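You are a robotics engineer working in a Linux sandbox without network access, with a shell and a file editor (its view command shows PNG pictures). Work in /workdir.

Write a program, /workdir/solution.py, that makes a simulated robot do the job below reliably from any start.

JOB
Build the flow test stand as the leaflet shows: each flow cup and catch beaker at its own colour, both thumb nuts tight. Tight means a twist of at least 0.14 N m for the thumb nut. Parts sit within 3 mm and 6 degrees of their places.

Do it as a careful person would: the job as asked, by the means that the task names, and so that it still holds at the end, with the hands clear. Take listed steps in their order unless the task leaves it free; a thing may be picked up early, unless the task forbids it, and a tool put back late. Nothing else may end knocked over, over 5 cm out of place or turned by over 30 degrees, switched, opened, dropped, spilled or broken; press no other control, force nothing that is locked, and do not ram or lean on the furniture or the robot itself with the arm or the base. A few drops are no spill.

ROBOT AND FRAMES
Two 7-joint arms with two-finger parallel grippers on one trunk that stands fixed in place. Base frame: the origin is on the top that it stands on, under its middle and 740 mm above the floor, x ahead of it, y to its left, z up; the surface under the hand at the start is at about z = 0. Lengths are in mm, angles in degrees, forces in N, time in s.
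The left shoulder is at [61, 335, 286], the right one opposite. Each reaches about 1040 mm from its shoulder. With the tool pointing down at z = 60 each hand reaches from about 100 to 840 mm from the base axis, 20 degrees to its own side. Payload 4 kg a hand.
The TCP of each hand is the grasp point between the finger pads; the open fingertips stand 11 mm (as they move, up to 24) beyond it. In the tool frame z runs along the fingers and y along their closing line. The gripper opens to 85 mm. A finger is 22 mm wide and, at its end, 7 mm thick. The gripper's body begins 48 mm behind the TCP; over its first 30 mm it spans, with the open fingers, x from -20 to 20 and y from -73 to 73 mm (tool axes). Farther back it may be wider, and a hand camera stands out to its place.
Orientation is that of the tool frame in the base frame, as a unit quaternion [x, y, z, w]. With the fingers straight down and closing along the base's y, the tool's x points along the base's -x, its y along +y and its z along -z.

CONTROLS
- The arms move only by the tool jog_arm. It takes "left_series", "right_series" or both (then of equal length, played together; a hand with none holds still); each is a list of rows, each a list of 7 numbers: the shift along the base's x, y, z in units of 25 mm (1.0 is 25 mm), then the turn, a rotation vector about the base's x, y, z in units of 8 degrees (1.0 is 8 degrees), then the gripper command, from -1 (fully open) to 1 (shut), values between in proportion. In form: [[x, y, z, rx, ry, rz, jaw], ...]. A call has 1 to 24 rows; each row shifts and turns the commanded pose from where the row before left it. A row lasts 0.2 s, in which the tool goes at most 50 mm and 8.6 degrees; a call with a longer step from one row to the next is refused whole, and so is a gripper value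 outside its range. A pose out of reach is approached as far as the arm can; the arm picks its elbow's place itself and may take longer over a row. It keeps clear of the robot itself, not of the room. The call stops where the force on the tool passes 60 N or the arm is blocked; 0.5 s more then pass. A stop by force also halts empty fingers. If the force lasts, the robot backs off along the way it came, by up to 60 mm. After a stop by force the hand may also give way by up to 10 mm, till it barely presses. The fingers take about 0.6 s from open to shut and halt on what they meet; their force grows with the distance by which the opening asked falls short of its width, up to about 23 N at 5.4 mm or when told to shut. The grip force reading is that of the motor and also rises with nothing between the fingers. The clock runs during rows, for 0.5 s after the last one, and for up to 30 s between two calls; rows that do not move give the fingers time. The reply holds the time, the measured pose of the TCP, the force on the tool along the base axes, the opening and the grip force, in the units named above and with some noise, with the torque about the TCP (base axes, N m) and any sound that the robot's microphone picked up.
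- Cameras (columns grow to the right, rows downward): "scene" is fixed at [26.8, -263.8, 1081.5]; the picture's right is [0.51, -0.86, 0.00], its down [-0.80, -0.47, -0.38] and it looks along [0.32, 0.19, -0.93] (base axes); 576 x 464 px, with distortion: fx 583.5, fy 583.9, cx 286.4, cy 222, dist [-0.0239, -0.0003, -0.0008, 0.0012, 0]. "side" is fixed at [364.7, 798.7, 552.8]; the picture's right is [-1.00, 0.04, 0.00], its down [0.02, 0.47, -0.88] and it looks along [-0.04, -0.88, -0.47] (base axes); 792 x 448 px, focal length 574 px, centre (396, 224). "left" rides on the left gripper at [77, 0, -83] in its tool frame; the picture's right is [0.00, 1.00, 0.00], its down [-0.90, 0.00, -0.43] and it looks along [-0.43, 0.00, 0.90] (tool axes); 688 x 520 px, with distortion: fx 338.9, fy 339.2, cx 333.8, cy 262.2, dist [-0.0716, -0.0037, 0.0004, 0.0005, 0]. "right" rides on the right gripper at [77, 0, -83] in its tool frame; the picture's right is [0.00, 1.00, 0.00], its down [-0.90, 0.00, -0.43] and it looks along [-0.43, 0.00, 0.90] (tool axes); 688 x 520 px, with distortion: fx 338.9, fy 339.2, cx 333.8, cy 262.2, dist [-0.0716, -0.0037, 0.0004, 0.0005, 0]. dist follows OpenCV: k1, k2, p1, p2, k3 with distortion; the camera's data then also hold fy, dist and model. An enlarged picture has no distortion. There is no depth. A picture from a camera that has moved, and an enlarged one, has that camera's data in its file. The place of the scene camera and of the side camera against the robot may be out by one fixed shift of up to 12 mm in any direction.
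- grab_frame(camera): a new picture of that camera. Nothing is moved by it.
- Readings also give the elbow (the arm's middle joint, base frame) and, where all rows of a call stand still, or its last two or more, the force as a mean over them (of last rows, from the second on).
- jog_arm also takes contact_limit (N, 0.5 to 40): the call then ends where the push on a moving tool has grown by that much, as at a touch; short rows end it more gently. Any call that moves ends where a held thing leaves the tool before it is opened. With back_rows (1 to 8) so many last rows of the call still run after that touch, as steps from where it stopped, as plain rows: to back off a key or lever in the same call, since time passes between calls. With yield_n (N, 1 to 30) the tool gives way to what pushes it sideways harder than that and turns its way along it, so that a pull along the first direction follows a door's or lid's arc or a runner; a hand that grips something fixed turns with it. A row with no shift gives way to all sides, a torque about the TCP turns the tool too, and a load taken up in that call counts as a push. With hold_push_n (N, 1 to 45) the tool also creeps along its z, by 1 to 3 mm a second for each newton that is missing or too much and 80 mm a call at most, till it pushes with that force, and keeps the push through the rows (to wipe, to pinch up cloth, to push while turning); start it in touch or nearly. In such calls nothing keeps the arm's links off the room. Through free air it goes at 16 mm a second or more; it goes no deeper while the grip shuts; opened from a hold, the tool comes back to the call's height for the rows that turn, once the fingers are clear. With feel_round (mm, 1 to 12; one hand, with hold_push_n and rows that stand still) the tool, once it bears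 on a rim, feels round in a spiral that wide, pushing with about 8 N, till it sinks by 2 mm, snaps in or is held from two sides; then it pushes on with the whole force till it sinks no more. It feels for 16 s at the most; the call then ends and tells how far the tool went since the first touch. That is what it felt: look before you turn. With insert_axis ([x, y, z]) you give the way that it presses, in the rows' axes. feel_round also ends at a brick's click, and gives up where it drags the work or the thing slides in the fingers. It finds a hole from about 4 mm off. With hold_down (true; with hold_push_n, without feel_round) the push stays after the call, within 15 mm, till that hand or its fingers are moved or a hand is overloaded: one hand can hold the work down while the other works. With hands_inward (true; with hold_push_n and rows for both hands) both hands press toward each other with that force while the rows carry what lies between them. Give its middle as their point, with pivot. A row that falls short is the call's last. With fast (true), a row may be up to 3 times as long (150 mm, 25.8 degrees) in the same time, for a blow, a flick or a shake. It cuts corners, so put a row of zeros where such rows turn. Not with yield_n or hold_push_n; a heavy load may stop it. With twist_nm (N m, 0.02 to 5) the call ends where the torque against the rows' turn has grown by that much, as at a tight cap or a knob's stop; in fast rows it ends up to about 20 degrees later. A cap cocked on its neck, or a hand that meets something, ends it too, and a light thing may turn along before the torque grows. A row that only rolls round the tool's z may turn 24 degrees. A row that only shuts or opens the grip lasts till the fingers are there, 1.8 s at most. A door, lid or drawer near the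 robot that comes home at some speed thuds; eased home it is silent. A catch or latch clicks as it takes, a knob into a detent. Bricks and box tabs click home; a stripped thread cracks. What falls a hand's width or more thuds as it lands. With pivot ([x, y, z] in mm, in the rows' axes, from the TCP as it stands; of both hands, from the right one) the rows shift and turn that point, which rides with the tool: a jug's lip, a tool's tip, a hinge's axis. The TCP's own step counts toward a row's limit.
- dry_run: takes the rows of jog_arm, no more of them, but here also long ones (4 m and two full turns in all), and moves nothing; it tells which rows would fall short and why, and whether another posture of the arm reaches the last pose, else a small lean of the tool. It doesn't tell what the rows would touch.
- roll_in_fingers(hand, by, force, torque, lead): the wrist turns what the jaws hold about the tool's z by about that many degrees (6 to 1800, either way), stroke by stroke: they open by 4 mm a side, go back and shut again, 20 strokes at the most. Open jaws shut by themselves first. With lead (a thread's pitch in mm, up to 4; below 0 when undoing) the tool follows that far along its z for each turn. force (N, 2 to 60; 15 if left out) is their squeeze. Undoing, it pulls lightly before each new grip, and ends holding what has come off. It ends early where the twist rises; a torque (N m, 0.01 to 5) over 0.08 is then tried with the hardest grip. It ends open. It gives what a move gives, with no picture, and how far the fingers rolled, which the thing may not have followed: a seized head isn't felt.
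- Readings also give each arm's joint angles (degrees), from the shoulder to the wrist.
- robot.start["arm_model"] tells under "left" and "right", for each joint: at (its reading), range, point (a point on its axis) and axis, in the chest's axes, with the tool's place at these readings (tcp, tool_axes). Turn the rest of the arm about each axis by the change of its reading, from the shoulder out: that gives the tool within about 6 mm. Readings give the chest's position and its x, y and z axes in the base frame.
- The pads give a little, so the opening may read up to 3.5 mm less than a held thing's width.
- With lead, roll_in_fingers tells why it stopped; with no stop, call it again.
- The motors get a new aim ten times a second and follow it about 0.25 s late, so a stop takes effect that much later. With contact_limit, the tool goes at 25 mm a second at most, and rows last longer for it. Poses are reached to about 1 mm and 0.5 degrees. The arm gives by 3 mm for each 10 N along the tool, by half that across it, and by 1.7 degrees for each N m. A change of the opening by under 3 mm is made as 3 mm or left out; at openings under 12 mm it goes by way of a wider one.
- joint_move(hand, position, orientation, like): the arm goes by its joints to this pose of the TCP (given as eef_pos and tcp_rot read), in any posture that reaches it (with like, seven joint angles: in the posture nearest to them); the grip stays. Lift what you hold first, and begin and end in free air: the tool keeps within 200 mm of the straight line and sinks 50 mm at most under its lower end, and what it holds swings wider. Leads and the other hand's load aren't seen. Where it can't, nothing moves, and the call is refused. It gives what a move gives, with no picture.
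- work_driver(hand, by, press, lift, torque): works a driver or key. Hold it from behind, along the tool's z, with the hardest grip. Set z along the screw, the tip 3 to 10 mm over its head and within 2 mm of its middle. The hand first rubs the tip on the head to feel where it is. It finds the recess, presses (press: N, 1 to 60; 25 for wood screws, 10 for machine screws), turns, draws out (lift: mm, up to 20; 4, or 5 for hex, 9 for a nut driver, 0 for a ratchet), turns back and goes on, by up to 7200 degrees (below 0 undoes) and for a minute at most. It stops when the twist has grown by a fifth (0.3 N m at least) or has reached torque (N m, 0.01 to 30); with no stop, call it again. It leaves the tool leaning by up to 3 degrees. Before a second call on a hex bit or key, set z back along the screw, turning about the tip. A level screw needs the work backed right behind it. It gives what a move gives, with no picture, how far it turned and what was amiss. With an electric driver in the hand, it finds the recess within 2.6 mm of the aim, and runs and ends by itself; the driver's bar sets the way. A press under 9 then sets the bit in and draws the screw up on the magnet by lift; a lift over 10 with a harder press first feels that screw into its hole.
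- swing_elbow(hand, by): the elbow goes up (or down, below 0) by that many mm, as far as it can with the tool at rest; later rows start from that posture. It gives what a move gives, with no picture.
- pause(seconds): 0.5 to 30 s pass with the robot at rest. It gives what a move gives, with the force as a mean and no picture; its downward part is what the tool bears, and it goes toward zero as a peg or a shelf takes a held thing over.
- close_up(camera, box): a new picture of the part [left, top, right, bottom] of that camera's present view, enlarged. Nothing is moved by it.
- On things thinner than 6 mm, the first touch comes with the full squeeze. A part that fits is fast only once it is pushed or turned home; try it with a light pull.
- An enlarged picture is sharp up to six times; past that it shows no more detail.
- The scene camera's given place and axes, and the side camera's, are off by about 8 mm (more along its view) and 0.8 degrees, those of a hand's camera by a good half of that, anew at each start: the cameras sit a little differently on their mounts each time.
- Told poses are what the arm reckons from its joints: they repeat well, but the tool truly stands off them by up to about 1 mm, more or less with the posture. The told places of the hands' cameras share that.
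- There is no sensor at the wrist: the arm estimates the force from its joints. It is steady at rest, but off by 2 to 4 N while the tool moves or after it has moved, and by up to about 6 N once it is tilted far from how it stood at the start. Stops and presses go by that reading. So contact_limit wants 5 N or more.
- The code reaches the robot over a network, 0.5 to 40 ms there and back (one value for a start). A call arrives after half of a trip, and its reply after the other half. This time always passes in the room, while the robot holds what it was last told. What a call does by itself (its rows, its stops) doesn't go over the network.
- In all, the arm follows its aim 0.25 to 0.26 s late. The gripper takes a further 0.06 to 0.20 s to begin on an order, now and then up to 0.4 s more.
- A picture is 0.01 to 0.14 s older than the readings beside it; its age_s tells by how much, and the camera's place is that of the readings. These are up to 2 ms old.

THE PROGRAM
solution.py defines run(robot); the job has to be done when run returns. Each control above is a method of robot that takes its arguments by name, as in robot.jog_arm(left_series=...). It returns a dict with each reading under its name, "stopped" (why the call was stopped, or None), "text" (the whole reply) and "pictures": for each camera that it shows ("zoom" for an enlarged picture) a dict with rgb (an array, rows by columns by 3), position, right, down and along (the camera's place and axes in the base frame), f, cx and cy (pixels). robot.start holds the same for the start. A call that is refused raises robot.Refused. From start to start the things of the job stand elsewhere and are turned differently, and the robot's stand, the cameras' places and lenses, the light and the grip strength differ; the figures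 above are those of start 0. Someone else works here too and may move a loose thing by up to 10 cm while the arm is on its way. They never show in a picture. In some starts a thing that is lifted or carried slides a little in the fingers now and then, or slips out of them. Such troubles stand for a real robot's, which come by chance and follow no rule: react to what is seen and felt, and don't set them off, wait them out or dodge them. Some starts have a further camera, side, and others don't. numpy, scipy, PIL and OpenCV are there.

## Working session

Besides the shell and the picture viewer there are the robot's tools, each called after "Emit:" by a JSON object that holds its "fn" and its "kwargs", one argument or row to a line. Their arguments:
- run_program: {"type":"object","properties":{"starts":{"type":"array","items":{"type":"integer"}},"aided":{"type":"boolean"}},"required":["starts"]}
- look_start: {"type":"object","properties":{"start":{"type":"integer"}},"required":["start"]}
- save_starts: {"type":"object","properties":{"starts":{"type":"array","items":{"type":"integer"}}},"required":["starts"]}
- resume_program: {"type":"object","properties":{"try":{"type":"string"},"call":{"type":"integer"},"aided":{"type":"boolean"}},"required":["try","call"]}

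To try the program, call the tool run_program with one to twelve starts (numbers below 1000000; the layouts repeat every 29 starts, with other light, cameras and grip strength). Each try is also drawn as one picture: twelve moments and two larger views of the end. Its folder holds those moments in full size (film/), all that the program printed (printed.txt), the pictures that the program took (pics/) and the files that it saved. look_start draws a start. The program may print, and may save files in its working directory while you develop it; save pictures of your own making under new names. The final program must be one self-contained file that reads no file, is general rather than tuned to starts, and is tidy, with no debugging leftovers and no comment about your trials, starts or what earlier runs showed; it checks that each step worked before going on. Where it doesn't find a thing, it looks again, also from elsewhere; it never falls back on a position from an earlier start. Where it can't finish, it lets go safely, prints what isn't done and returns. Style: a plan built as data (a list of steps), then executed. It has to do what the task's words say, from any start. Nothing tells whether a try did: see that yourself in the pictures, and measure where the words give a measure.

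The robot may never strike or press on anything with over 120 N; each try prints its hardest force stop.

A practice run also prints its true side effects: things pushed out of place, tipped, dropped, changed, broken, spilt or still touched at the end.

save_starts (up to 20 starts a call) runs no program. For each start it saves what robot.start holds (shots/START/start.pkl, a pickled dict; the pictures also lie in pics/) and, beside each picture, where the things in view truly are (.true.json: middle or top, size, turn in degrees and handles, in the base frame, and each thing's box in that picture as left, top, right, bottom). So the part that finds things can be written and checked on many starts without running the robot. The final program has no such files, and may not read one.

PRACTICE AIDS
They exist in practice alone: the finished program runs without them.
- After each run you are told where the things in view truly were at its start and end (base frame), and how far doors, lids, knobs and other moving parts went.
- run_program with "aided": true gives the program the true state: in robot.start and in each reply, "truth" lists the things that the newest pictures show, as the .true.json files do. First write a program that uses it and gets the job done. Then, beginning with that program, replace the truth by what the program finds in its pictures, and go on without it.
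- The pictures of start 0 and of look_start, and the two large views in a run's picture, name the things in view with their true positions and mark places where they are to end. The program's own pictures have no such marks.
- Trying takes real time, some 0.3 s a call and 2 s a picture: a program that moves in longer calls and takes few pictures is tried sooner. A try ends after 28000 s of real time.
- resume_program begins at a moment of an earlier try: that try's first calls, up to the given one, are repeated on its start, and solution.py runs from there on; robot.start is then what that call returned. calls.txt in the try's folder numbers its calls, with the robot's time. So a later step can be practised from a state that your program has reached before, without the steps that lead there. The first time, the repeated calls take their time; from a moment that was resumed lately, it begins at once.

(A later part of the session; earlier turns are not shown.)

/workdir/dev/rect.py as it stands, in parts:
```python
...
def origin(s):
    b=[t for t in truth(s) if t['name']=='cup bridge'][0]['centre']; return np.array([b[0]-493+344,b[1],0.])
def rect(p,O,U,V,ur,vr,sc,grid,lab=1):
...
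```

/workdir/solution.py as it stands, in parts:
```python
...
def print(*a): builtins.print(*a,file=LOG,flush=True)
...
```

```bash
cd /workdir
cat > dev/t.py <<'E'
import sys; sys.path.insert(0,'dev')
from rect import *
d=pickle.load(open('shots/0/start.pkl','rb'))
O=origin(0)+[4,0,0]
a=rect(d['pictures']['side'],O+[0,215,0],[1,0,0],[0,0,1],(480,-480),(400,-40),1.1,20,2)
d=pickle.load(open('shots/4/start.pkl','rb'))
b=rect(d['pictures']['right'],O+[0,0,16],[0,1,0],[1,0,0],(-100,-660),(440,0),1.1,20,2)
Image.fromarray(np.hstack([a,b])).save('m0.png')
# FK check
def fk(m,q):
    T=np.eye(4); T[:3,:3]=np.array(m['tool_axes']).T; T[:3,3]=m['tcp']
    for i in range(6,-1,-1):
        R=Rot.from_rotvec(np.array(m['axis'][i])*np.radians(q[i]-m['at'][i])).as_matrix(); p=np.array(m['point'][i])
        A=np.eye(4);A[:3,:3]=R;A[:3,3]=p-R@p;T=A@T
    return T
m=d['arm_model']['left']; E=[]
for t,h,ts,p,r,q,e in pickle.load(open('runs/006_start4/log.pkl','rb')):
    T=fk(m,q); E.append(np.r_[T[:3,3]+d['chest position']-p,Rot.from_matrix(T[:3,:3]@Rot.from_quat(r).as_matrix().T).as_rotvec(degrees=True)])
print(np.round(np.mean(E,0),2),np.round(np.abs(E).max(0),2))
for h in('left','right'):
    print(np.round(fk(d['arm_model'][h],[0]*7),2)[:3].tolist())
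for s in range(29):
    d=pickle.load(open(f'shots/{s}/start.pkl','rb'))
    print(s,*[np.round(d[h+k]).astype(int).tolist() for h in('left','right') for k in('_eef_pos','_joint angles')],np.round(d['pictures']['scene']['position']).tolist(),'side' in d['pictures'])
E
python3 dev/t.py | sed 's/, /,/g'
```

```text
[ 0.02 -0.02  0.07 -0.   -0.02  0.01] [0.71 0.83 0.75 0.13 0.2  0.18]
[[-1.0,0.0,-0.0,59.85],[-0.0,-1.0,-0.0,328.67],[-0.0,-0.0,1.0,1044.64]]
[[-1.0,0.0,-0.0,59.92],[-0.0,-1.0,0.0,-328.63],[-0.0,0.0,1.0,1044.67]]
0 [535,93,282] [11,35,-30,67,17,82,142] [433,-328,320] [123,-42,77,96,41,94,134] [27.0,-264.0,1082.0] True
1 [420,189,294] [-1,14,-28,95,7,73,152] [436,-144,275] [1,21,-36,91,12,72,142] [70.0,-28.0,1099.0] True
2 [496,221,252] [-12,27,-40,88,18,71,150] [424,-179,336] [-14,17,-48,87,13,82,145] [-27.0,212.0,1040.0] True
3 [466,280,340] [-36,25,-66,84,23,86,150] [418,-192,347] [-23,18,-59,87,15,84,143] [19.0,-51.0,1194.0] True
4 [440,135,347] [7,18,-29,80,9,84,145] [464,-284,330] [-41,33,-81,85,33,89,141] [15.0,-44.0,1065.0] True
5 [539,284,276] [-31,44,-74,79,42,88,141] [441,-130,263] [2,23,-37,91,14,71,139] [223.0,154.0,1134.0] True
6 [438,138,322] [-4,21,-44,84,15,81,139] [470,-274,341] [-38,31,-76,82,30,90,143] [86.0,-124.0,1123.0] True
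7 [426,172,337] [-5,16,-37,86,10,82,147] [415,-198,334] [-30,22,-71,90,21,83,137] [-58.0,-71.0,1055.0] True
8 [385,251,342] [122,-26,81,98,25,87,136] [433,-154,307] [-4,19,-40,88,12,77,143] [-124.0,-119.0,1081.0] True
9 [431,161,312] [-1,17,-35,88,10,77,146] [480,-255,328] [-34,35,-78,82,34,90,138] [-10.0,-68.0,1158.0] True
10 [398,230,340] [133,-34,79,96,33,91,125] [435,-150,336] [-4,19,-41,83,12,82,142] [-20.0,51.0,1080.0] True
11 [375,265,358] [125,-37,68,97,34,97,123] [377,-11,329] [46,19,1,79,0,82,135] [-41.0,67.0,1110.0] True
12 [382,257,322] [-51,30,-96,99,30,86,131] [359,-111,353] [18,9,-22,89,4,83,140] [54.0,2.0,1070.0] True
13 [465,282,324] [-38,27,-68,86,25,84,149] [444,-118,294] [4,23,-37,85,14,77,138] [-79.0,-169.0,1053.0] True
14 [496,356,311] [38,26,65,86,-24,83,-153] [366,-89,358] [24,12,-18,85,4,84,138] [598.0,3.0,1506.0] True
15 [446,112,287] [5,24,-36,85,14,76,138] [479,-256,286] [-33,33,-70,88,31,81,140] [164.0,-107.0,1483.0] True
16 [451,304,265] [-46,36,-81,97,36,79,139] [452,-87,291] [13,24,-28,82,12,77,138] [470.0,-49.0,1500.0] True
17 [488,392,284] [37,30,72,90,-29,81,-142] [452,-86,277] [12,25,-30,83,13,75,137] [41.0,-72.0,1083.0] True
18 [507,193,277] [-14,32,-51,82,24,78,142] [422,-183,328] [-20,19,-58,89,16,81,141] [56.0,-108.0,1103.0] True
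19 [454,299,270] [-45,36,-82,96,37,80,138] [448,-102,309] [10,23,-31,81,12,80,139] [155.0,80.0,1109.0] True
20 [428,169,337] [-1,15,-32,86,8,81,148] [418,-193,358] [-17,15,-50,85,12,85,147] [52.0,-29.0,1061.0] True
21 [492,232,252] [-29,40,-74,89,39,80,132] [427,-171,356] [-10,17,-46,83,12,85,145] [62.0,42.0,1084.0] True
22 [447,108,330] [12,21,-26,79,9,82,142] [366,-280,357] [113,-28,71,99,26,90,136] [142.0,-115.0,1147.0] True
23 [538,80,333] [16,34,-25,57,14,91,144] [477,-262,275] [-28,26,-55,91,22,75,149] [-18.0,-8.0,1157.0] True
24 [465,281,265] [-38,33,-72,94,32,77,142] [440,-134,336] [0,20,-40,81,13,83,140] [10.0,-104.0,1034.0] True
25 [446,310,335] [-47,26,-76,88,26,86,151] [448,-102,259] [11,25,-29,88,12,71,138] [-145.0,-26.0,1072.0] True
26 [488,305,340] [-39,32,-74,80,31,90,148] [430,-163,290] [-9,20,-45,92,15,74,141] [-69.0,53.0,1056.0] True
27 [416,195,336] [-27,20,-66,89,19,83,140] [431,-158,269] [-7,21,-44,94,15,71,140] [116.0,58.0,1098.0] True
28 [477,259,265] [-16,22,-36,92,13,71,158] [447,-110,272] [7,24,-34,87,14,73,138] [-27.0,131.0,1093.0] True
```

View /workdir/m0.png

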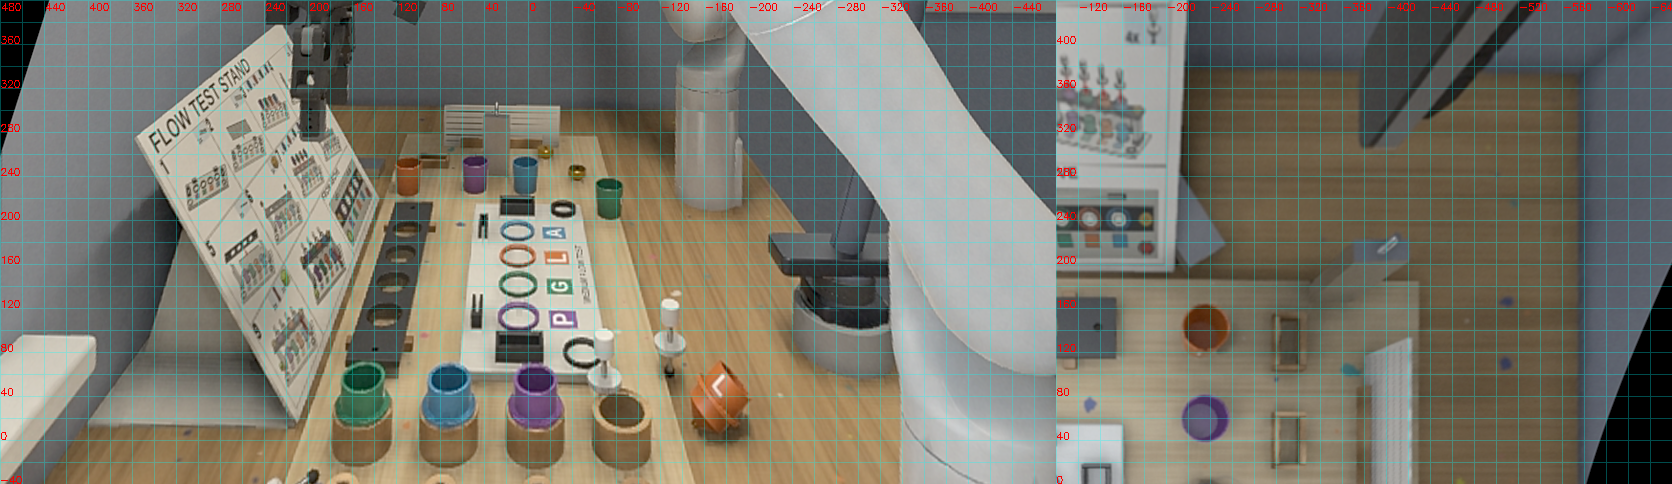

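```bash
cd /workdir && ls && ls dev runs
```

```text
dev
m0.png
m1.png
mont.py
pics
runs
shots
solution.py
start0
tab.py
dev:
ba.py
ba2.py
e1.py
e2.py
e3.py
e4.py
e5.py
e6.py
meas1.py
meas2.py
rect.py
t.py
xlib.py

runs:
003_start6
004_start6
005_start6
006_start4
007_start18
008_start18
009_start18
010_start18
011_start18
```

```bash
cd /workdir && cat dev/xlib.py && cat dev/e4.py && cat dev/rect.py && cat tab.py
```

```text
import numpy as np, pickle, time
from PIL import Image
from scipy.spatial.transform import Rotation as Rot
DOWN=np.diag([-1.,1,-1])
def Rz(a): return Rot.from_euler('z',a,degrees=True).as_matrix()
def Ry(a): return Rot.from_euler('y',a,degrees=True).as_matrix()
def Rx(a): return Rot.from_euler('x',a,degrees=True).as_matrix()
class X:
    def __init__(s,robot):
        s.r=robot; s.last=robot.start; s.jaw={'left':-1,'right':-1}; s.log=[]
    def pose(s,h):
        return np.array(s.last[h+'_eef_pos'],float),Rot.from_quat(s.last[h+'_tcp_rot']).as_matrix()
    def go(s,h,p=None,R=None,jaw=None,step=45,astep=8,hold=0,**kw):
        p0,R0=s.pose(h)
        p=p0 if p is None else np.array(p,float); R=R0 if R is None else R
        if jaw is not None: s.jaw[h]=jaw
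        d=p-p0; rv=Rot.from_matrix(R@R0.T).as_rotvec(degrees=True)
        n=int(max(1,np.ceil(np.linalg.norm(d)/step),np.ceil(np.linalg.norm(rv)/astep)))
        rows=[list(d/n/25)+list(rv/n/8)+[s.jaw[h]]]*n+[[0]*6+[s.jaw[h]]]*hold
        for i in range(0,len(rows),24):
            s.last=s.r.jog_arm(**{h+'_series':[[float(v) for v in r] for r in rows[i:i+24]]},**kw)
            if s.last['stopped']: print('STOPPED',s.last['stopped']); break
        p1,R1=s.pose(h)
        print(h,'go',np.round(p,1),'err',np.round(p1-p,1),np.round(Rot.from_matrix(R1@R.T).as_rotvec(degrees=True),2),'q',s.last[h+'_joint angles'],'t',s.last['time_s'],'F',s.last[h+'_force'],'w',s.last[h+'_grip_width'])
        return s.last
    def shot(s,cam,name,box=None):
        r=s.r.grab_frame(camera=cam) if box is None else s.r.close_up(camera=cam,box=[int(b) for b in box])
        p=r['pictures'][cam if box is None else 'zoom']
        rec={k:v for k,v in r.items() if k not in('pictures',)}
        rec['pic']=p; rec['cam']=cam
        pickle.dump(rec,open(name+'.pkl','wb'))
        Image.fromarray(p['rgb']).save(name+'.png')
        return p
    def cam_R(s,along,yaw=None):
        pass
def proj(p,X):
    X=np.atleast_2d(X)-p['position']; z=X@p['along']
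    x=X@p['right']/z; y=X@p['down']/z
    if 'dist' in p:
        k1,k2,p1,p2,k3=p['dist']; r2=x*x+y*y; g=1+k1*r2+k2*r2*r2
        x,y=x*g+2*p1*x*y+p2*(r2+2*x*x),y*g+p1*(r2+2*y*y)+2*p2*x*y
    return np.c_[p['f']*x+p['cx'],p.get('fy',p['f'])*y+p['cy']]
CAM_P=np.array([77.,0,-83]); CAM_R=np.c_[[0,1,0],[-.9028,0,-.43],[-.43,0,.9028]]
def view_pose(T,az,el,D,roll=0):
    """camera looks at T from distance D; heading az, el degrees off straight down"""
    Rc=Rz(az)@Ry(-el)@Rz(roll)@np.c_[[0,1,0],[1,0,0],[0,0,-1]]
    R=Rc@CAM_R.T; pc=np.array(T,float)-Rc[:,2]*D
    return pc-R@CAM_P,R
def look(x,h,name,T,az,el,D,size,roll=0,high=True,up=0):
    p,R=view_pose(np.array(T,float)-np.array([0,0,0]),az,el,D,roll)
    p=p+R@CAM_R[:,1]*up
    x.go(h,p,R,hold=3)
    pic=x.shot(h,name+'_f')
    c=proj(pic,np.array(T,float))[0]; w=size/D*339/2
    x.shot(h,name,[max(0,c[0]-w),max(0,c[1]-w*.75),min(688,c[0]+w),min(520,c[1]+w*.75)])
import builtins
LOG=open('log.txt','w')
def print(*a): builtins.print(*a,file=LOG,flush=True)
def jw(w): return 1-2*w/85
def run(robot):
    x=X(robot)
    def mv(h,p,yaw,q,yaw2,wopen,name,zs=230,release=True):
        x.last=robot.swing_elbow(hand=h,by=300); print('SWING',x.last['stopped'],x.last[h+'_joint angles'],x.last['time_s'])
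        x.go(h,[p[0],p[1],zs],Rz(yaw)@DOWN,jaw=jw(wopen))
        x.go(h,[p[0],p[1],p[2]+30],Rz(yaw)@DOWN,hold=2)
        x.go(h,p,Rz(yaw)@DOWN,step=10,contact_limit=8)
        x.go(h,p,Rz(yaw)@DOWN,hold=2)
        x.jaw[h]=1; x.last=robot.jog_arm(**{h+'_series':[[0,0,0,0,0,0,1]]}); print('GRIP',name,x.last[h+'_grip_width'],x.last[h+'_grip_force'],x.last[h+'_force'],x.last['time_s'])
        x.go(h,[p[0],p[1],zs],Rz(yaw)@DOWN,step=25)
        x.go(h,[q[0],q[1],zs],Rz(yaw2)@DOWN)
        x.go(h,[q[0],q[1],q[2]+26],Rz(yaw2)@DOWN,hold=2)
        x.go(h,[q[0],q[1],q[2]+26],Rz(yaw2)@DOWN,hold=2)
        x.shot(h,name+'_hover')
        x.go(h,[q[0],q[1],q[2]-5],Rz(yaw2)@DOWN,step=3,contact_limit=10); print('PLACE',name,q,x.last[h+'_eef_pos'],x.last[h+'_force'],x.last[h+'_wrist_torque'],[k for k in x.last if 'sound' in k],[k for k in x.last if 'left' not in k and 'right' not in k])
        x.shot(h,name+'_down')
        if release:
            x.go(h,jaw=jw(wopen),hold=2); x.go(h,[q[0],q[1],zs],step=25)
    X0,Y0=298,-40
    x.go('left',[350,300,300],DOWN)
    mv('right',[283,-430,81],0,[X0+44.8,Y0-40,95],90,25,'plate')
    mv('right',[361,-275,58],90,[X0,Y0+87,72],60,50,'beaker')
    mv('right',[322,-319,100],11,[X0,Y0+142,114],0,32,'leg1')
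    mv('right',[359,-381,100],16,[X0,Y0-142,114],0,32,'leg2')
    mv('right',[443,-40,34],90,[X0,Y0,132],90,68,'bridge')
    mv('right',[267,-333,35],90,[X0,Y0-142,163],90,44,'nut',release=False)
    for k in range(3):
        x.last=r=robot.roll_in_fingers(hand='right',by=1800,force=15,torque=.18,lead=1.0)
        print('ROLL',{k:v for k,v in r.items() if 'left' not in k and 'chest' not in k and k not in('text','truth')})
        x.shot('right',f'roll{k}',[230,220,440,420])
    x.jaw['right']=jw(44)
    p,R=x.pose('right'); x.go('right',p+[0,0,80]); x.go('right',[400,-300,300],DOWN)
    mv('left',[285,195,73],0,[X0,Y0+87,158],90,48,'cup',zs=260)
    x.go('left',[350,300,300],DOWN)
    x.shot('scene','end',[150,130,430,300])
import sys; sys.path.insert(0,'dev')
from ba import *
import json
def truth(s):
    th={}
    for f in glob.glob(f'shots/{s}/pics/*.true.json'):
        for t in json.load(open(f))['things']: th[(t['name'],tuple(t['centre']))]=t
    return list(th.values())
def origin(s):
    b=[t for t in truth(s) if t['name']=='cup bridge'][0]['centre']; return np.array([b[0]-493+344,b[1],0.])
def rect(p,O,U,V,ur,vr,sc,grid,lab=1):
    u=np.arange(ur[0],ur[1],np.sign(ur[1]-ur[0])/sc); v=np.arange(vr[0],vr[1],np.sign(vr[1]-vr[0])/sc)
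    P=np.array(O,float)+u[None,:,None]*np.array(U,float)+v[:,None,None]*np.array(V,float)
    uv=proj(p,P.reshape(-1,3)).reshape(len(v),len(u),2).astype(np.float32)
    im=cv2.remap(p['rgb'],uv[...,0],uv[...,1],cv2.INTER_CUBIC)
    im=(255*(im/255.)**.7).astype(np.uint8); ov=im.copy()
    for g in np.arange(-2000,2000,grid):
        if min(ur)<=g<=max(ur):
            i=int(round(abs(g-ur[0])*sc)); cv2.line(ov,(i,0),(i,len(v)),(0,255,255),1)
            if (g/grid)%lab==0: cv2.putText(im,str(g),(i+1,10),0,.33,(255,0,0)); cv2.putText(ov,str(g),(i+1,10),0,.33,(255,0,0))
        if min(vr)<=g<=max(vr):
            i=int(round(abs(g-vr[0])*sc)); cv2.line(ov,(0,i),(len(u),i),(0,255,255),1)
            if (g/grid)%lab==0: cv2.putText(im,str(g),(0,i-1),0,.33,(255,0,0)); cv2.putText(ov,str(g),(0,i-1),0,.33,(255,0,0))
    return cv2.addWeighted(im,.7,ov,.3,0)
if __name__=='__main__':
    ims=[]
    for s in (6,7,11,15,9,3):
        d=pickle.load(open(f'shots/{s}/start.pkl','rb'))
        ims.append(rect(d['pictures']['scene'],origin(s),[0,1,0],[1,0,0],(750,-850),(600,-500),.5,100)); print(s,origin(s))
    Image.fromarray(np.vstack([np.hstack(ims[i:i+2]) for i in(0,2,4)])).save('m0.png')
import json,glob,collections
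allt=collections.defaultdict(list)
for s in range(29):
    th={}
    for f in glob.glob(f'shots/{s}/pics/*.true.json'):
        for t in json.load(open(f))['things']:
            th[(t['name'],tuple(t.get('centre',t.get('top'))))]=t
    for t in th.values(): allt[t['name']].append((s,t))
for n,l in allt.items():
    print('==',n,len(l),l[0][1]['size'])
    by=collections.defaultdict(list)
    for s,t in l: by[s].append(t)
    for s,ts in by.items():
        print(s,' | '.join(f"{int(t['centre'][0])},{int(t['centre'][1])},{int(t['centre'][2])} y{int(t['yaw'])} t{t['tilt']}" for t in ts))
```

View /workdir/start0/pics/000_scene.png

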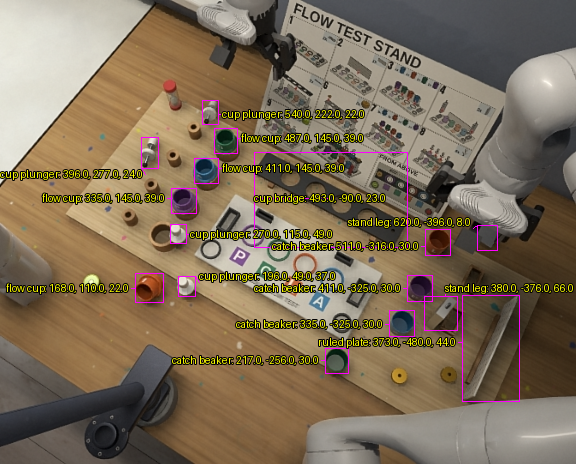

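View /workdir/start0/pics/000_left.png

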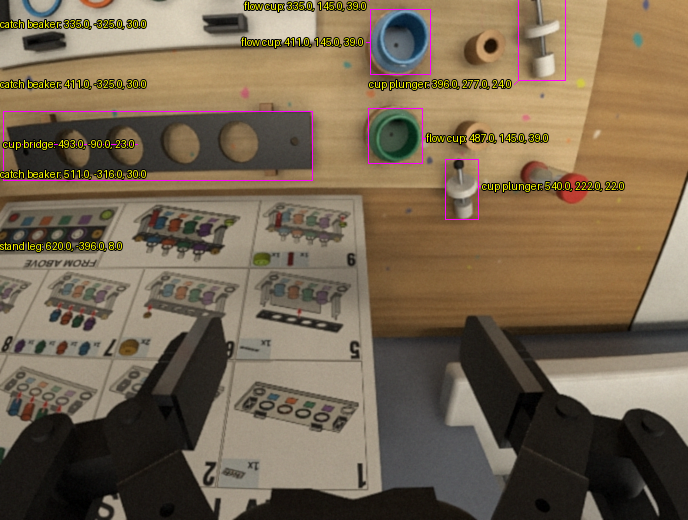

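```bash
cd /workdir && python3 - <<'E'
import pickle,json,glob
d=pickle.load(open('shots/0/start.pkl','rb'))
for k,v in d.items():
    if k=='pictures':
        for c,p in v.items(): print(c,{a:(b.shape if a=='rgb' else b) for a,b in p.items()})
    elif k=='text': pass
    else: print(k,v)
print(open(glob.glob('shots/0/pics/*scene.true.json')[0]).read()[:1500])
E
cat dev/ba.py; ls runs/005_start6 runs/004_start6
```

```text
stopped None
time_s 0.0
left_eef_pos [534.8, 93.4, 281.9]
left_tcp_rot [0.0, 1.0, 0.0, -0.001]
left_force [0.0, 0.0, 0.0]
left_wrist_torque [0.0, 0.0, 0.0]
left_grip_width 85.1
left_grip_force 0.1
left_joint angles [10.7, 34.9, -30.0, 67.0, 16.7, 82.2, 141.6]
left_elbow [295.1, 292.1, 632.9]
right_eef_pos [433.3, -327.7, 319.9]
right_tcp_rot [0.0, 1.0, 0.0, 0.0]
right_force [0.0, 0.0, 0.0]
right_wrist_torque [0.0, 0.0, 0.0]
right_grip_width 85.1
right_grip_force 0.0
right_joint angles [123.1, -42.4, 77.1, 95.6, 41.2, 94.5, 133.6]
right_elbow [220.8, -558.1, 601.0]
chest position [-0.1, 0.1, 285.7]
chest axes [[1.0, 0.0004, 0.0], [-0.0004, 1.0, 0.0], [0.0, 0.0, 1.0]]
scene {'position': array([  26.8, -263.8, 1081.5]), 'right': array([ 0.5077, -0.8615,  0.    ]), 'down': array([-0.7979, -0.4702, -0.3772]), 'along': array([ 0.3249,  0.1915, -0.9261]), 'f': 583.5, 'cx': 286.4, 'cy': 222.0, 'fy': 583.9, 'dist': array([-0.0239, -0.0003, -0.0008,  0.0012,  0.    ]), 'model': 'radial', 'age_s': 0.11, 'rgb': (464, 576, 3)}
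right {'position': array([ 355.3, -327. ,  403.6]), 'right': array([-1.6e-03,  1.0e+00,  3.0e-04]), 'down': array([0.9033, 0.0014, 0.429 ]), 'along': array([ 4.290e-01,  9.000e-04, -9.033e-01]), 'f': 338.9, 'cx': 333.8, 'cy': 262.2, 'fy': 339.2, 'dist': array([-0.0716, -0.0037,  0.0004,  0.0005,  0.    ]), 'model': 'radial', 'age_s': 0.039, 'rgb': (520, 688, 3)}
left {'position': array([456.7,  93.2, 363.6]), 'right': array([-8.e-04,  1.e+00,  1.e-03]), 'down': array([9.037e-01, 3.000e-04, 4.281e-01]), 'along': array([ 0.4281,  0.0013, -0.9038]), 'f': 338.9, 'cx': 333.8, 'cy': 262.2, 'fy': 339.2, 'dist': array([-0.0716, -0.0037,  0.0004,  0.0005,  0.    ]), 'model': 'radial', 'age_s': 0.025, 'rgb': (520, 688, 3)}
side {'position': array([364.7, 798.7, 552.8]), 'right': array([-0.999 ,  0.0443,  0.    ]), 'down': array([ 0.0209,  0.4698, -0.8825]), 'along': array([-0.0391, -0.8817, -0.4702]), 'f': 574.3, 'cx': 396.0, 'cy': 224.0, 'age_s': 0.103, 'rgb': (448, 792, 3)}
arm_model {'left': {'at': [10.74, 34.93, -29.97, 67.04, 16.74, 82.23, 141.64], 'range': [[-175.0, 175.0], [-126.0, 126.0], [-175.0, 175.0], [2.0, 145.0], [-175.0, 175.0], [-117.0, 117.0], [-175.0, 175.0]], 'point': [[60.0, 330.0, -128.3], [61.0, 335.3, 0.0], [180.5, 319.1, 172.5], [295.3, 291.7, 346.8], [453.5, 158.5, 320.1], [535.6, 93.2, 305.6], [535.2, 93.1, 138.1]], 'axis': [[0.0, 0.0, -1.0], [0.1864, 0.9825, 0.0], [0.5625, -0.1067, 0.8199], [0.5638, 0.7748, -0.286], [0.7762, -0.6154, -0.137], [0.6212, 0.7837, -0.0006], [-0.0018, 0.0006, -1.0]], 'slides': [False, False, False, False, False, False, False], 'tcp': [534.9, 93.2, -3.9], 'tool_axes': [[-1.0, 0.0007, 0.0018], [0.0007, 1.0, 0.0006], [-0.0018, 0.0006, -1.0]]}, 'right': {'at': [123.08, -42.39, 77.09, 95.57, 41.21, 94.51, 133.62], 'range': [[-175.0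, 175.0], [-126.0, 126.0], [-175.0, 175.0], [2.0, 145.0], [-175.0, 175.0], [-117.0, 117.0], [-175.0, 175.0]], 'point': [[60.0, -330.0, -128.3], [64.5, -327.1, 0.0], [147.3, -442.4, 155.4], [221.0, -558.2, 315.0], [360.6, -404.6, 335.5], [433.3, -328.0, 343.8], [433.0, -327.9, 176.3]], 'axis': [[0.0, 0.0, 1.0], [-0.8379, -0.5459, 0.0], [-0.368, 0.5649, -0.7385], [-0.5802, 0.4812, 0.6572], [-0.6874, -0.722, -0.0783], [-0.7243, 0.6895, 0.0005], [0.0007, -0.0001, 1.0]], 'slides': [False, False, False, False, False, False, False], 'tcp': [432.9, -327.9, 34.3], 'tool_axes': [[-1.0, -0.0004, 0.0007], [-0.0004, 1.0, 0.0001], [-0.0007, 0.0001, -1.0]]}}
{"time_s": 0.0, "things": [{"name": "stand leg", "centre": [380.0, -376.0, 66.0], "size": [16.0, 40.0, 114.0], "yaw": -100.0, "tilt": 0, "foot_top_z": [9.0, 123.0], "box": [424, 296, 457, 330]}, {"name": "stand leg", "centre": [620.0, -396.0, 8.0], "size": [16.0, 40.0, 114.0], "yaw": 87.0, "tilt": 90, "foot_top_z": [0.0, 16.0], "box": [477, 225, 497, 250]}, {"name": "cup bridge", "centre": [493.0, -90.0, 23.0], "size": [316.0, 54.0, 8.0], "yaw": -90.0, "tilt": 0, "foot_top_z": [19.0, 27.0], "box": [254, 152, 407, 247]}, {"name": "catch beaker", "centre": [411.0, -325.0, 30.0], "size": [40.0, 38.0, 42.0], "yaw": -90.0, "tilt": 0, "foot_top_z": [9.0, 51.0], "box": [407, 275, 432, 301]}, {"name": "flow cup", "centre": [335.0, 145.0, 39.0], "size": [48.0, 45.0, 56.0], "yaw": -90.0, "tilt": 0, "foot_top_z": [11.0, 67.0], "box": [171, 188, 196, 213]}, {"name": "cup plunger", "centre": [270.0, 115.0, 49.0], "size": [31.0, 30.0, 74.0], "yaw": 27.0, "tilt": 4, "foot_top_z": [11.0, 87.0], "box": [170, 224, 186, 243]}, {"name": "catch beaker", "centre": [217.0, -256.0, 30.0], "size": [40.0, 38.0, 42.0], "yaw": -114.0, "tilt": 0, "foot_top_z":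 [9.0, 51.0], "box": [325, 348, 348, 373]}, {"name": "flow cup", "centre": [487.0, 145.0, 39.0], "size": [48.0, 45.0, 56.0], "yaw": -90.0, "tilt": 0, "foot_top_z": [11.0, 67.0], "box": [214, 128, 237, 153]}, {"name": "cup plunger", "centre": [196.0, 49.0, 37.0], "size": [31.0, 30.0, 74.0], "yaw": -102.0, "tilt": 0, "foot_top_z": [0.0, 74.0], "box": 
import sys,pickle,glob,cv2,numpy as np
sys.path.insert(0,'dev')
from xlib import *
from scipy.optimize import least_squares
from scipy.ndimage import map_coordinates, gaussian_filter
def edges(img,uv,n,rng):
    t=np.arange(-rng,rng+.01,.5)
    P=uv[:,None]+n[:,None]*t[None,:,None]
    v=np.stack([map_coordinates(img[...,c],[P[...,1],P[...,0]],order=1,mode='nearest') for c in range(3)],-1)
    g=np.linalg.norm(v[:,2:]-v[:,:-2],axis=-1); k=g.argmax(1).clip(1,g.shape[1]-2); i=np.arange(len(k))
    a,b,c=g[i,k-1],g[i,k],g[i,k+1]; o=np.clip(.5*(a-c)/(a-2*b+c-1e-9),-1,1)
    return t[k+1]+o*.5,b
def squares(p,pred):
    img=gaussian_filter(p['rgb'].astype(float),(.8,.8,0)); out={}
    hsv=cv2.cvtColor(p['rgb'],cv2.COLOR_RGB2HSV)
    m=(cv2.GaussianBlur(hsv[...,1],(5,5),0)>95).astype(np.uint8)
    cs,_=cv2.findContours(m,cv2.RETR_LIST,cv2.CHAIN_APPROX_NONE)
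    for k,Q in enumerate(pred):
        q=proj(p,Q); A=abs(cv2.contourArea(q.astype(np.float32)))
        for c in cs:
            if not .6*A<cv2.contourArea(c)<1.5*A or np.linalg.norm(c[:,0].mean(0)-q.mean(0))>.5*A**.5: continue
            ap=cv2.approxPolyDP(c,.08*A**.5,True)[:,0].astype(float)
            if len(ap)!=4 or ap.min()<4 or (ap[:,0]>img.shape[1]-5).any(): continue
            d=ap.mean(0)-q.mean(0); ap=np.array([ap[np.linalg.norm(ap-d-x,axis=1).argmin()] for x in q])
            L=[]
            for a,b in zip(ap,np.roll(ap,-1,0)):
                s=np.linspace(.12,.88,20)[:,None]; uv=a+(b-a)*s; t=(b-a)/np.linalg.norm(b-a); n=np.tile([t[1],-t[0]],(20,1))
                o,_=edges(img,uv,n,3.5); vx,vy,x0,y0=cv2.fitLine((uv+n*o[:,None]).astype(np.float32),cv2.DIST_HUBER,0,.01,.01)[:,0]
                L.append(np.cross([x0,y0,1],[x0+vx,y0+vy,1]))
            C=np.array([np.cross(L[i-1],L[i]) for i in range(4)]); out[k]=C[:,:2]/C[:,2:]
    return out
def fix(rec,e):
    p=dict(rec['pic']); R=np.c_[p['right'],p['down'],p['along']]
    dR=Rot.from_rotvec(R@e[3:6],degrees=True).as_matrix()
    p['position']=p['position']+R@e[:3]
    for k in('right','down','along'): p[k]=dR@p[k]
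    return p
if __name__=='__main__':
    d=sys.argv[1]; bx,by=float(sys.argv[2]),float(sys.argv[3])
    recs=[pickle.load(open(f,'rb')) for f in sorted(glob.glob(d+'/b*.pkl'))]
    pred=np.array([[[bx-45+a*18,by+y+b*18,21] for a,b in((1,1),(1,-1),(-1,-1),(-1,1))] for y in(90,30,-30,-90)],float)
    obs=[squares(r['pic'],pred) for r in recs]; print([len(o) for o in obs])
    def res(x,split=False):
        out=[]
        for r,o in zip(recs,obs):
            p=fix(r,x[:6] if r['cam']=='left' else x[6:12]); z='dist' not in p
            e=[(proj(p,x[12:].reshape(4,4,3)[k])-c+x_off[z])*339/p['f'] for k,c in o.items()]
            if e: out.append(np.concatenate(e))
        return out if split else np.concatenate(out).ravel()
    x_off={True:0,False:0}
    s=least_squares(res,np.r_[np.zeros(12),pred.ravel()],loss='soft_l1')
    print(np.round(s.x[:12],2)); print(np.round(s.x[12:].reshape(16,3),1))
    for e in res(s.x,True): print(np.round(e.mean(0),2),np.round(e.std(0),2))
    np.save(d+'/cal.npy',s.x)
runs/004_start6:
b00.pkl
b00.png
b01.pkl
b01.png
b02.pkl
b02.png
b03.pkl
b03.png
b04.pkl
b04.png
b05.pkl
b05.png
b06.pkl
b06.png
b07.pkl
b07.png
b08.pkl
b08.png
b09.pkl
b09.png
bz00.pkl
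bz00.png
bz01.pkl
bz01.png
bz02.pkl
bz02.png
bz03.pkl
bz03.png
bz04.pkl
bz04.png
bz05.pkl
bz05.png
bz06.pkl
bz06.png
bz07.pkl
bz07.png
bz08.pkl
bz08.png
bz09.pkl
bz09.png
cal.npy
calls.txt
film
film.png
pics
printed.txt
solution.py

runs/005_start6:
b00.pkl
b00.png
b01.pkl
b01.png
b02.pkl
b02.png
b03.pkl
b03.png
b04.pkl
b04.png
b05.pkl
b05.png
b06.pkl
b06.png
b07.pkl
b07.png
b08.pkl
b08.png
b09.pkl
b09.png
b10.pkl
b10.png
b11.pkl
b11.png
beaker_side.pkl
beaker_side.png
beaker_side_f.pkl
beaker_side_f.png
beaker_top.pkl
beaker_top.png
beaker_top_f.pkl
beaker_top_f.png
bridge_side.pkl
bridge_side.png
bridge_side_f.pkl
bridge_side_f.png
bridge_top.pkl
bridge_top.png
bridge_top_f.pkl
bridge_top_f.png
bring_top.pkl
bring_top.png
bring_top_f.pkl
bring_top_f.png
cal.npy
calls.txt
cup_side.pkl
cup_side.png
cup_side_f.pkl
cup_side_f.png
cup_top.pkl
cup_top.png
cup_top_f.pkl
cup_top_f.png
film
film.png
grip_x.pkl
grip_x.png
grip_x_f.pkl
grip_x_f.png
grip_y-0.5.pkl
grip_y-0.5.png
grip_y-1.pkl
grip_y-1.png
grip_y0.5.pkl
grip_y0.5.png
grip_y0.pkl
grip_y0.png
grip_y1.pkl
grip_y1.png
grip_yf.pkl
grip_yf.png
leg_side.pkl
leg_side.png
leg_side_f.pkl
leg_side_f.png
leg_top.pkl
leg_top.png
leg_top_f.pkl
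leg_top_f.png
level_side.pkl
level_side.png
level_side_f.pkl
level_side_f.png
nut_side.pkl
nut_side.png
nut_side_f.pkl
nut_side_f.png
nut_top.pkl
nut_top.png
nut_top_f.pkl
nut_top_f.png
own-0.5.pkl
own-0.5.png
own-1.pkl
own-1.png
own0.5.pkl
own0.5.png
own0.pkl
own0.png
own1.pkl
own1.png
pics
pl_top.pkl
pl_top.png
pl_top_f.pkl
pl_top_f.png
plate_side.pkl
plate_side.png
plate_side_f.pkl
plate_side_f.png
printed.txt
ring_side.pkl
ring_side.png
ring_side_f.pkl
ring_side_f.png
ring_top.pkl
ring_top.png
ring_top_f.pkl
ring_top_f.png
slot_side.pkl
slot_side.png
slot_side_f.pkl
slot_side_f.png
slot_top.pkl
slot_top.png
slot_top_f.pkl
slot_top_f.png
sock_side.pkl
sock_side.png
sock_side_f.pkl
sock_side_f.png
sock_top.pkl
sock_top.png
sock_top_f.pkl
sock_top_f.png
solution.py
timer_side.pkl
timer_side.png
timer_side_f.pkl
timer_side_f.png
x
```

```bash
cd /workdir && python3 mont.py m0.png 4 0.55 runs/005_start6/{beaker_side,beaker_top,cup_side,cup_top,leg_side,leg_top,level_side,nut_side,nut_top,pl_top,plate_side,timer_side,sock_top,slot_top,bring_top,ring_side}.png; cat mont.py
```

```text
import sys
from PIL import Image
def mont(out,files,cols=3,scale=1.0):
    ims=[Image.open(f).convert('RGB') for f in files]
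    W=max(i.size[0] for i in ims);H=max(i.size[1] for i in ims)
    rows=(len(ims)+cols-1)//cols
    o=Image.new('RGB',(W*cols,H*rows))
    for k,i in enumerate(ims): o.paste(i,((k%cols)*W,(k//cols)*H))
    if scale!=1: o=o.resize((int(o.size[0]*scale),int(o.size[1]*scale)),Image.LANCZOS)
    o.save(out)
if __name__=='__main__':
    mont(sys.argv[1],sys.argv[4:],int(sys.argv[2]),float(sys.argv[3]))
```

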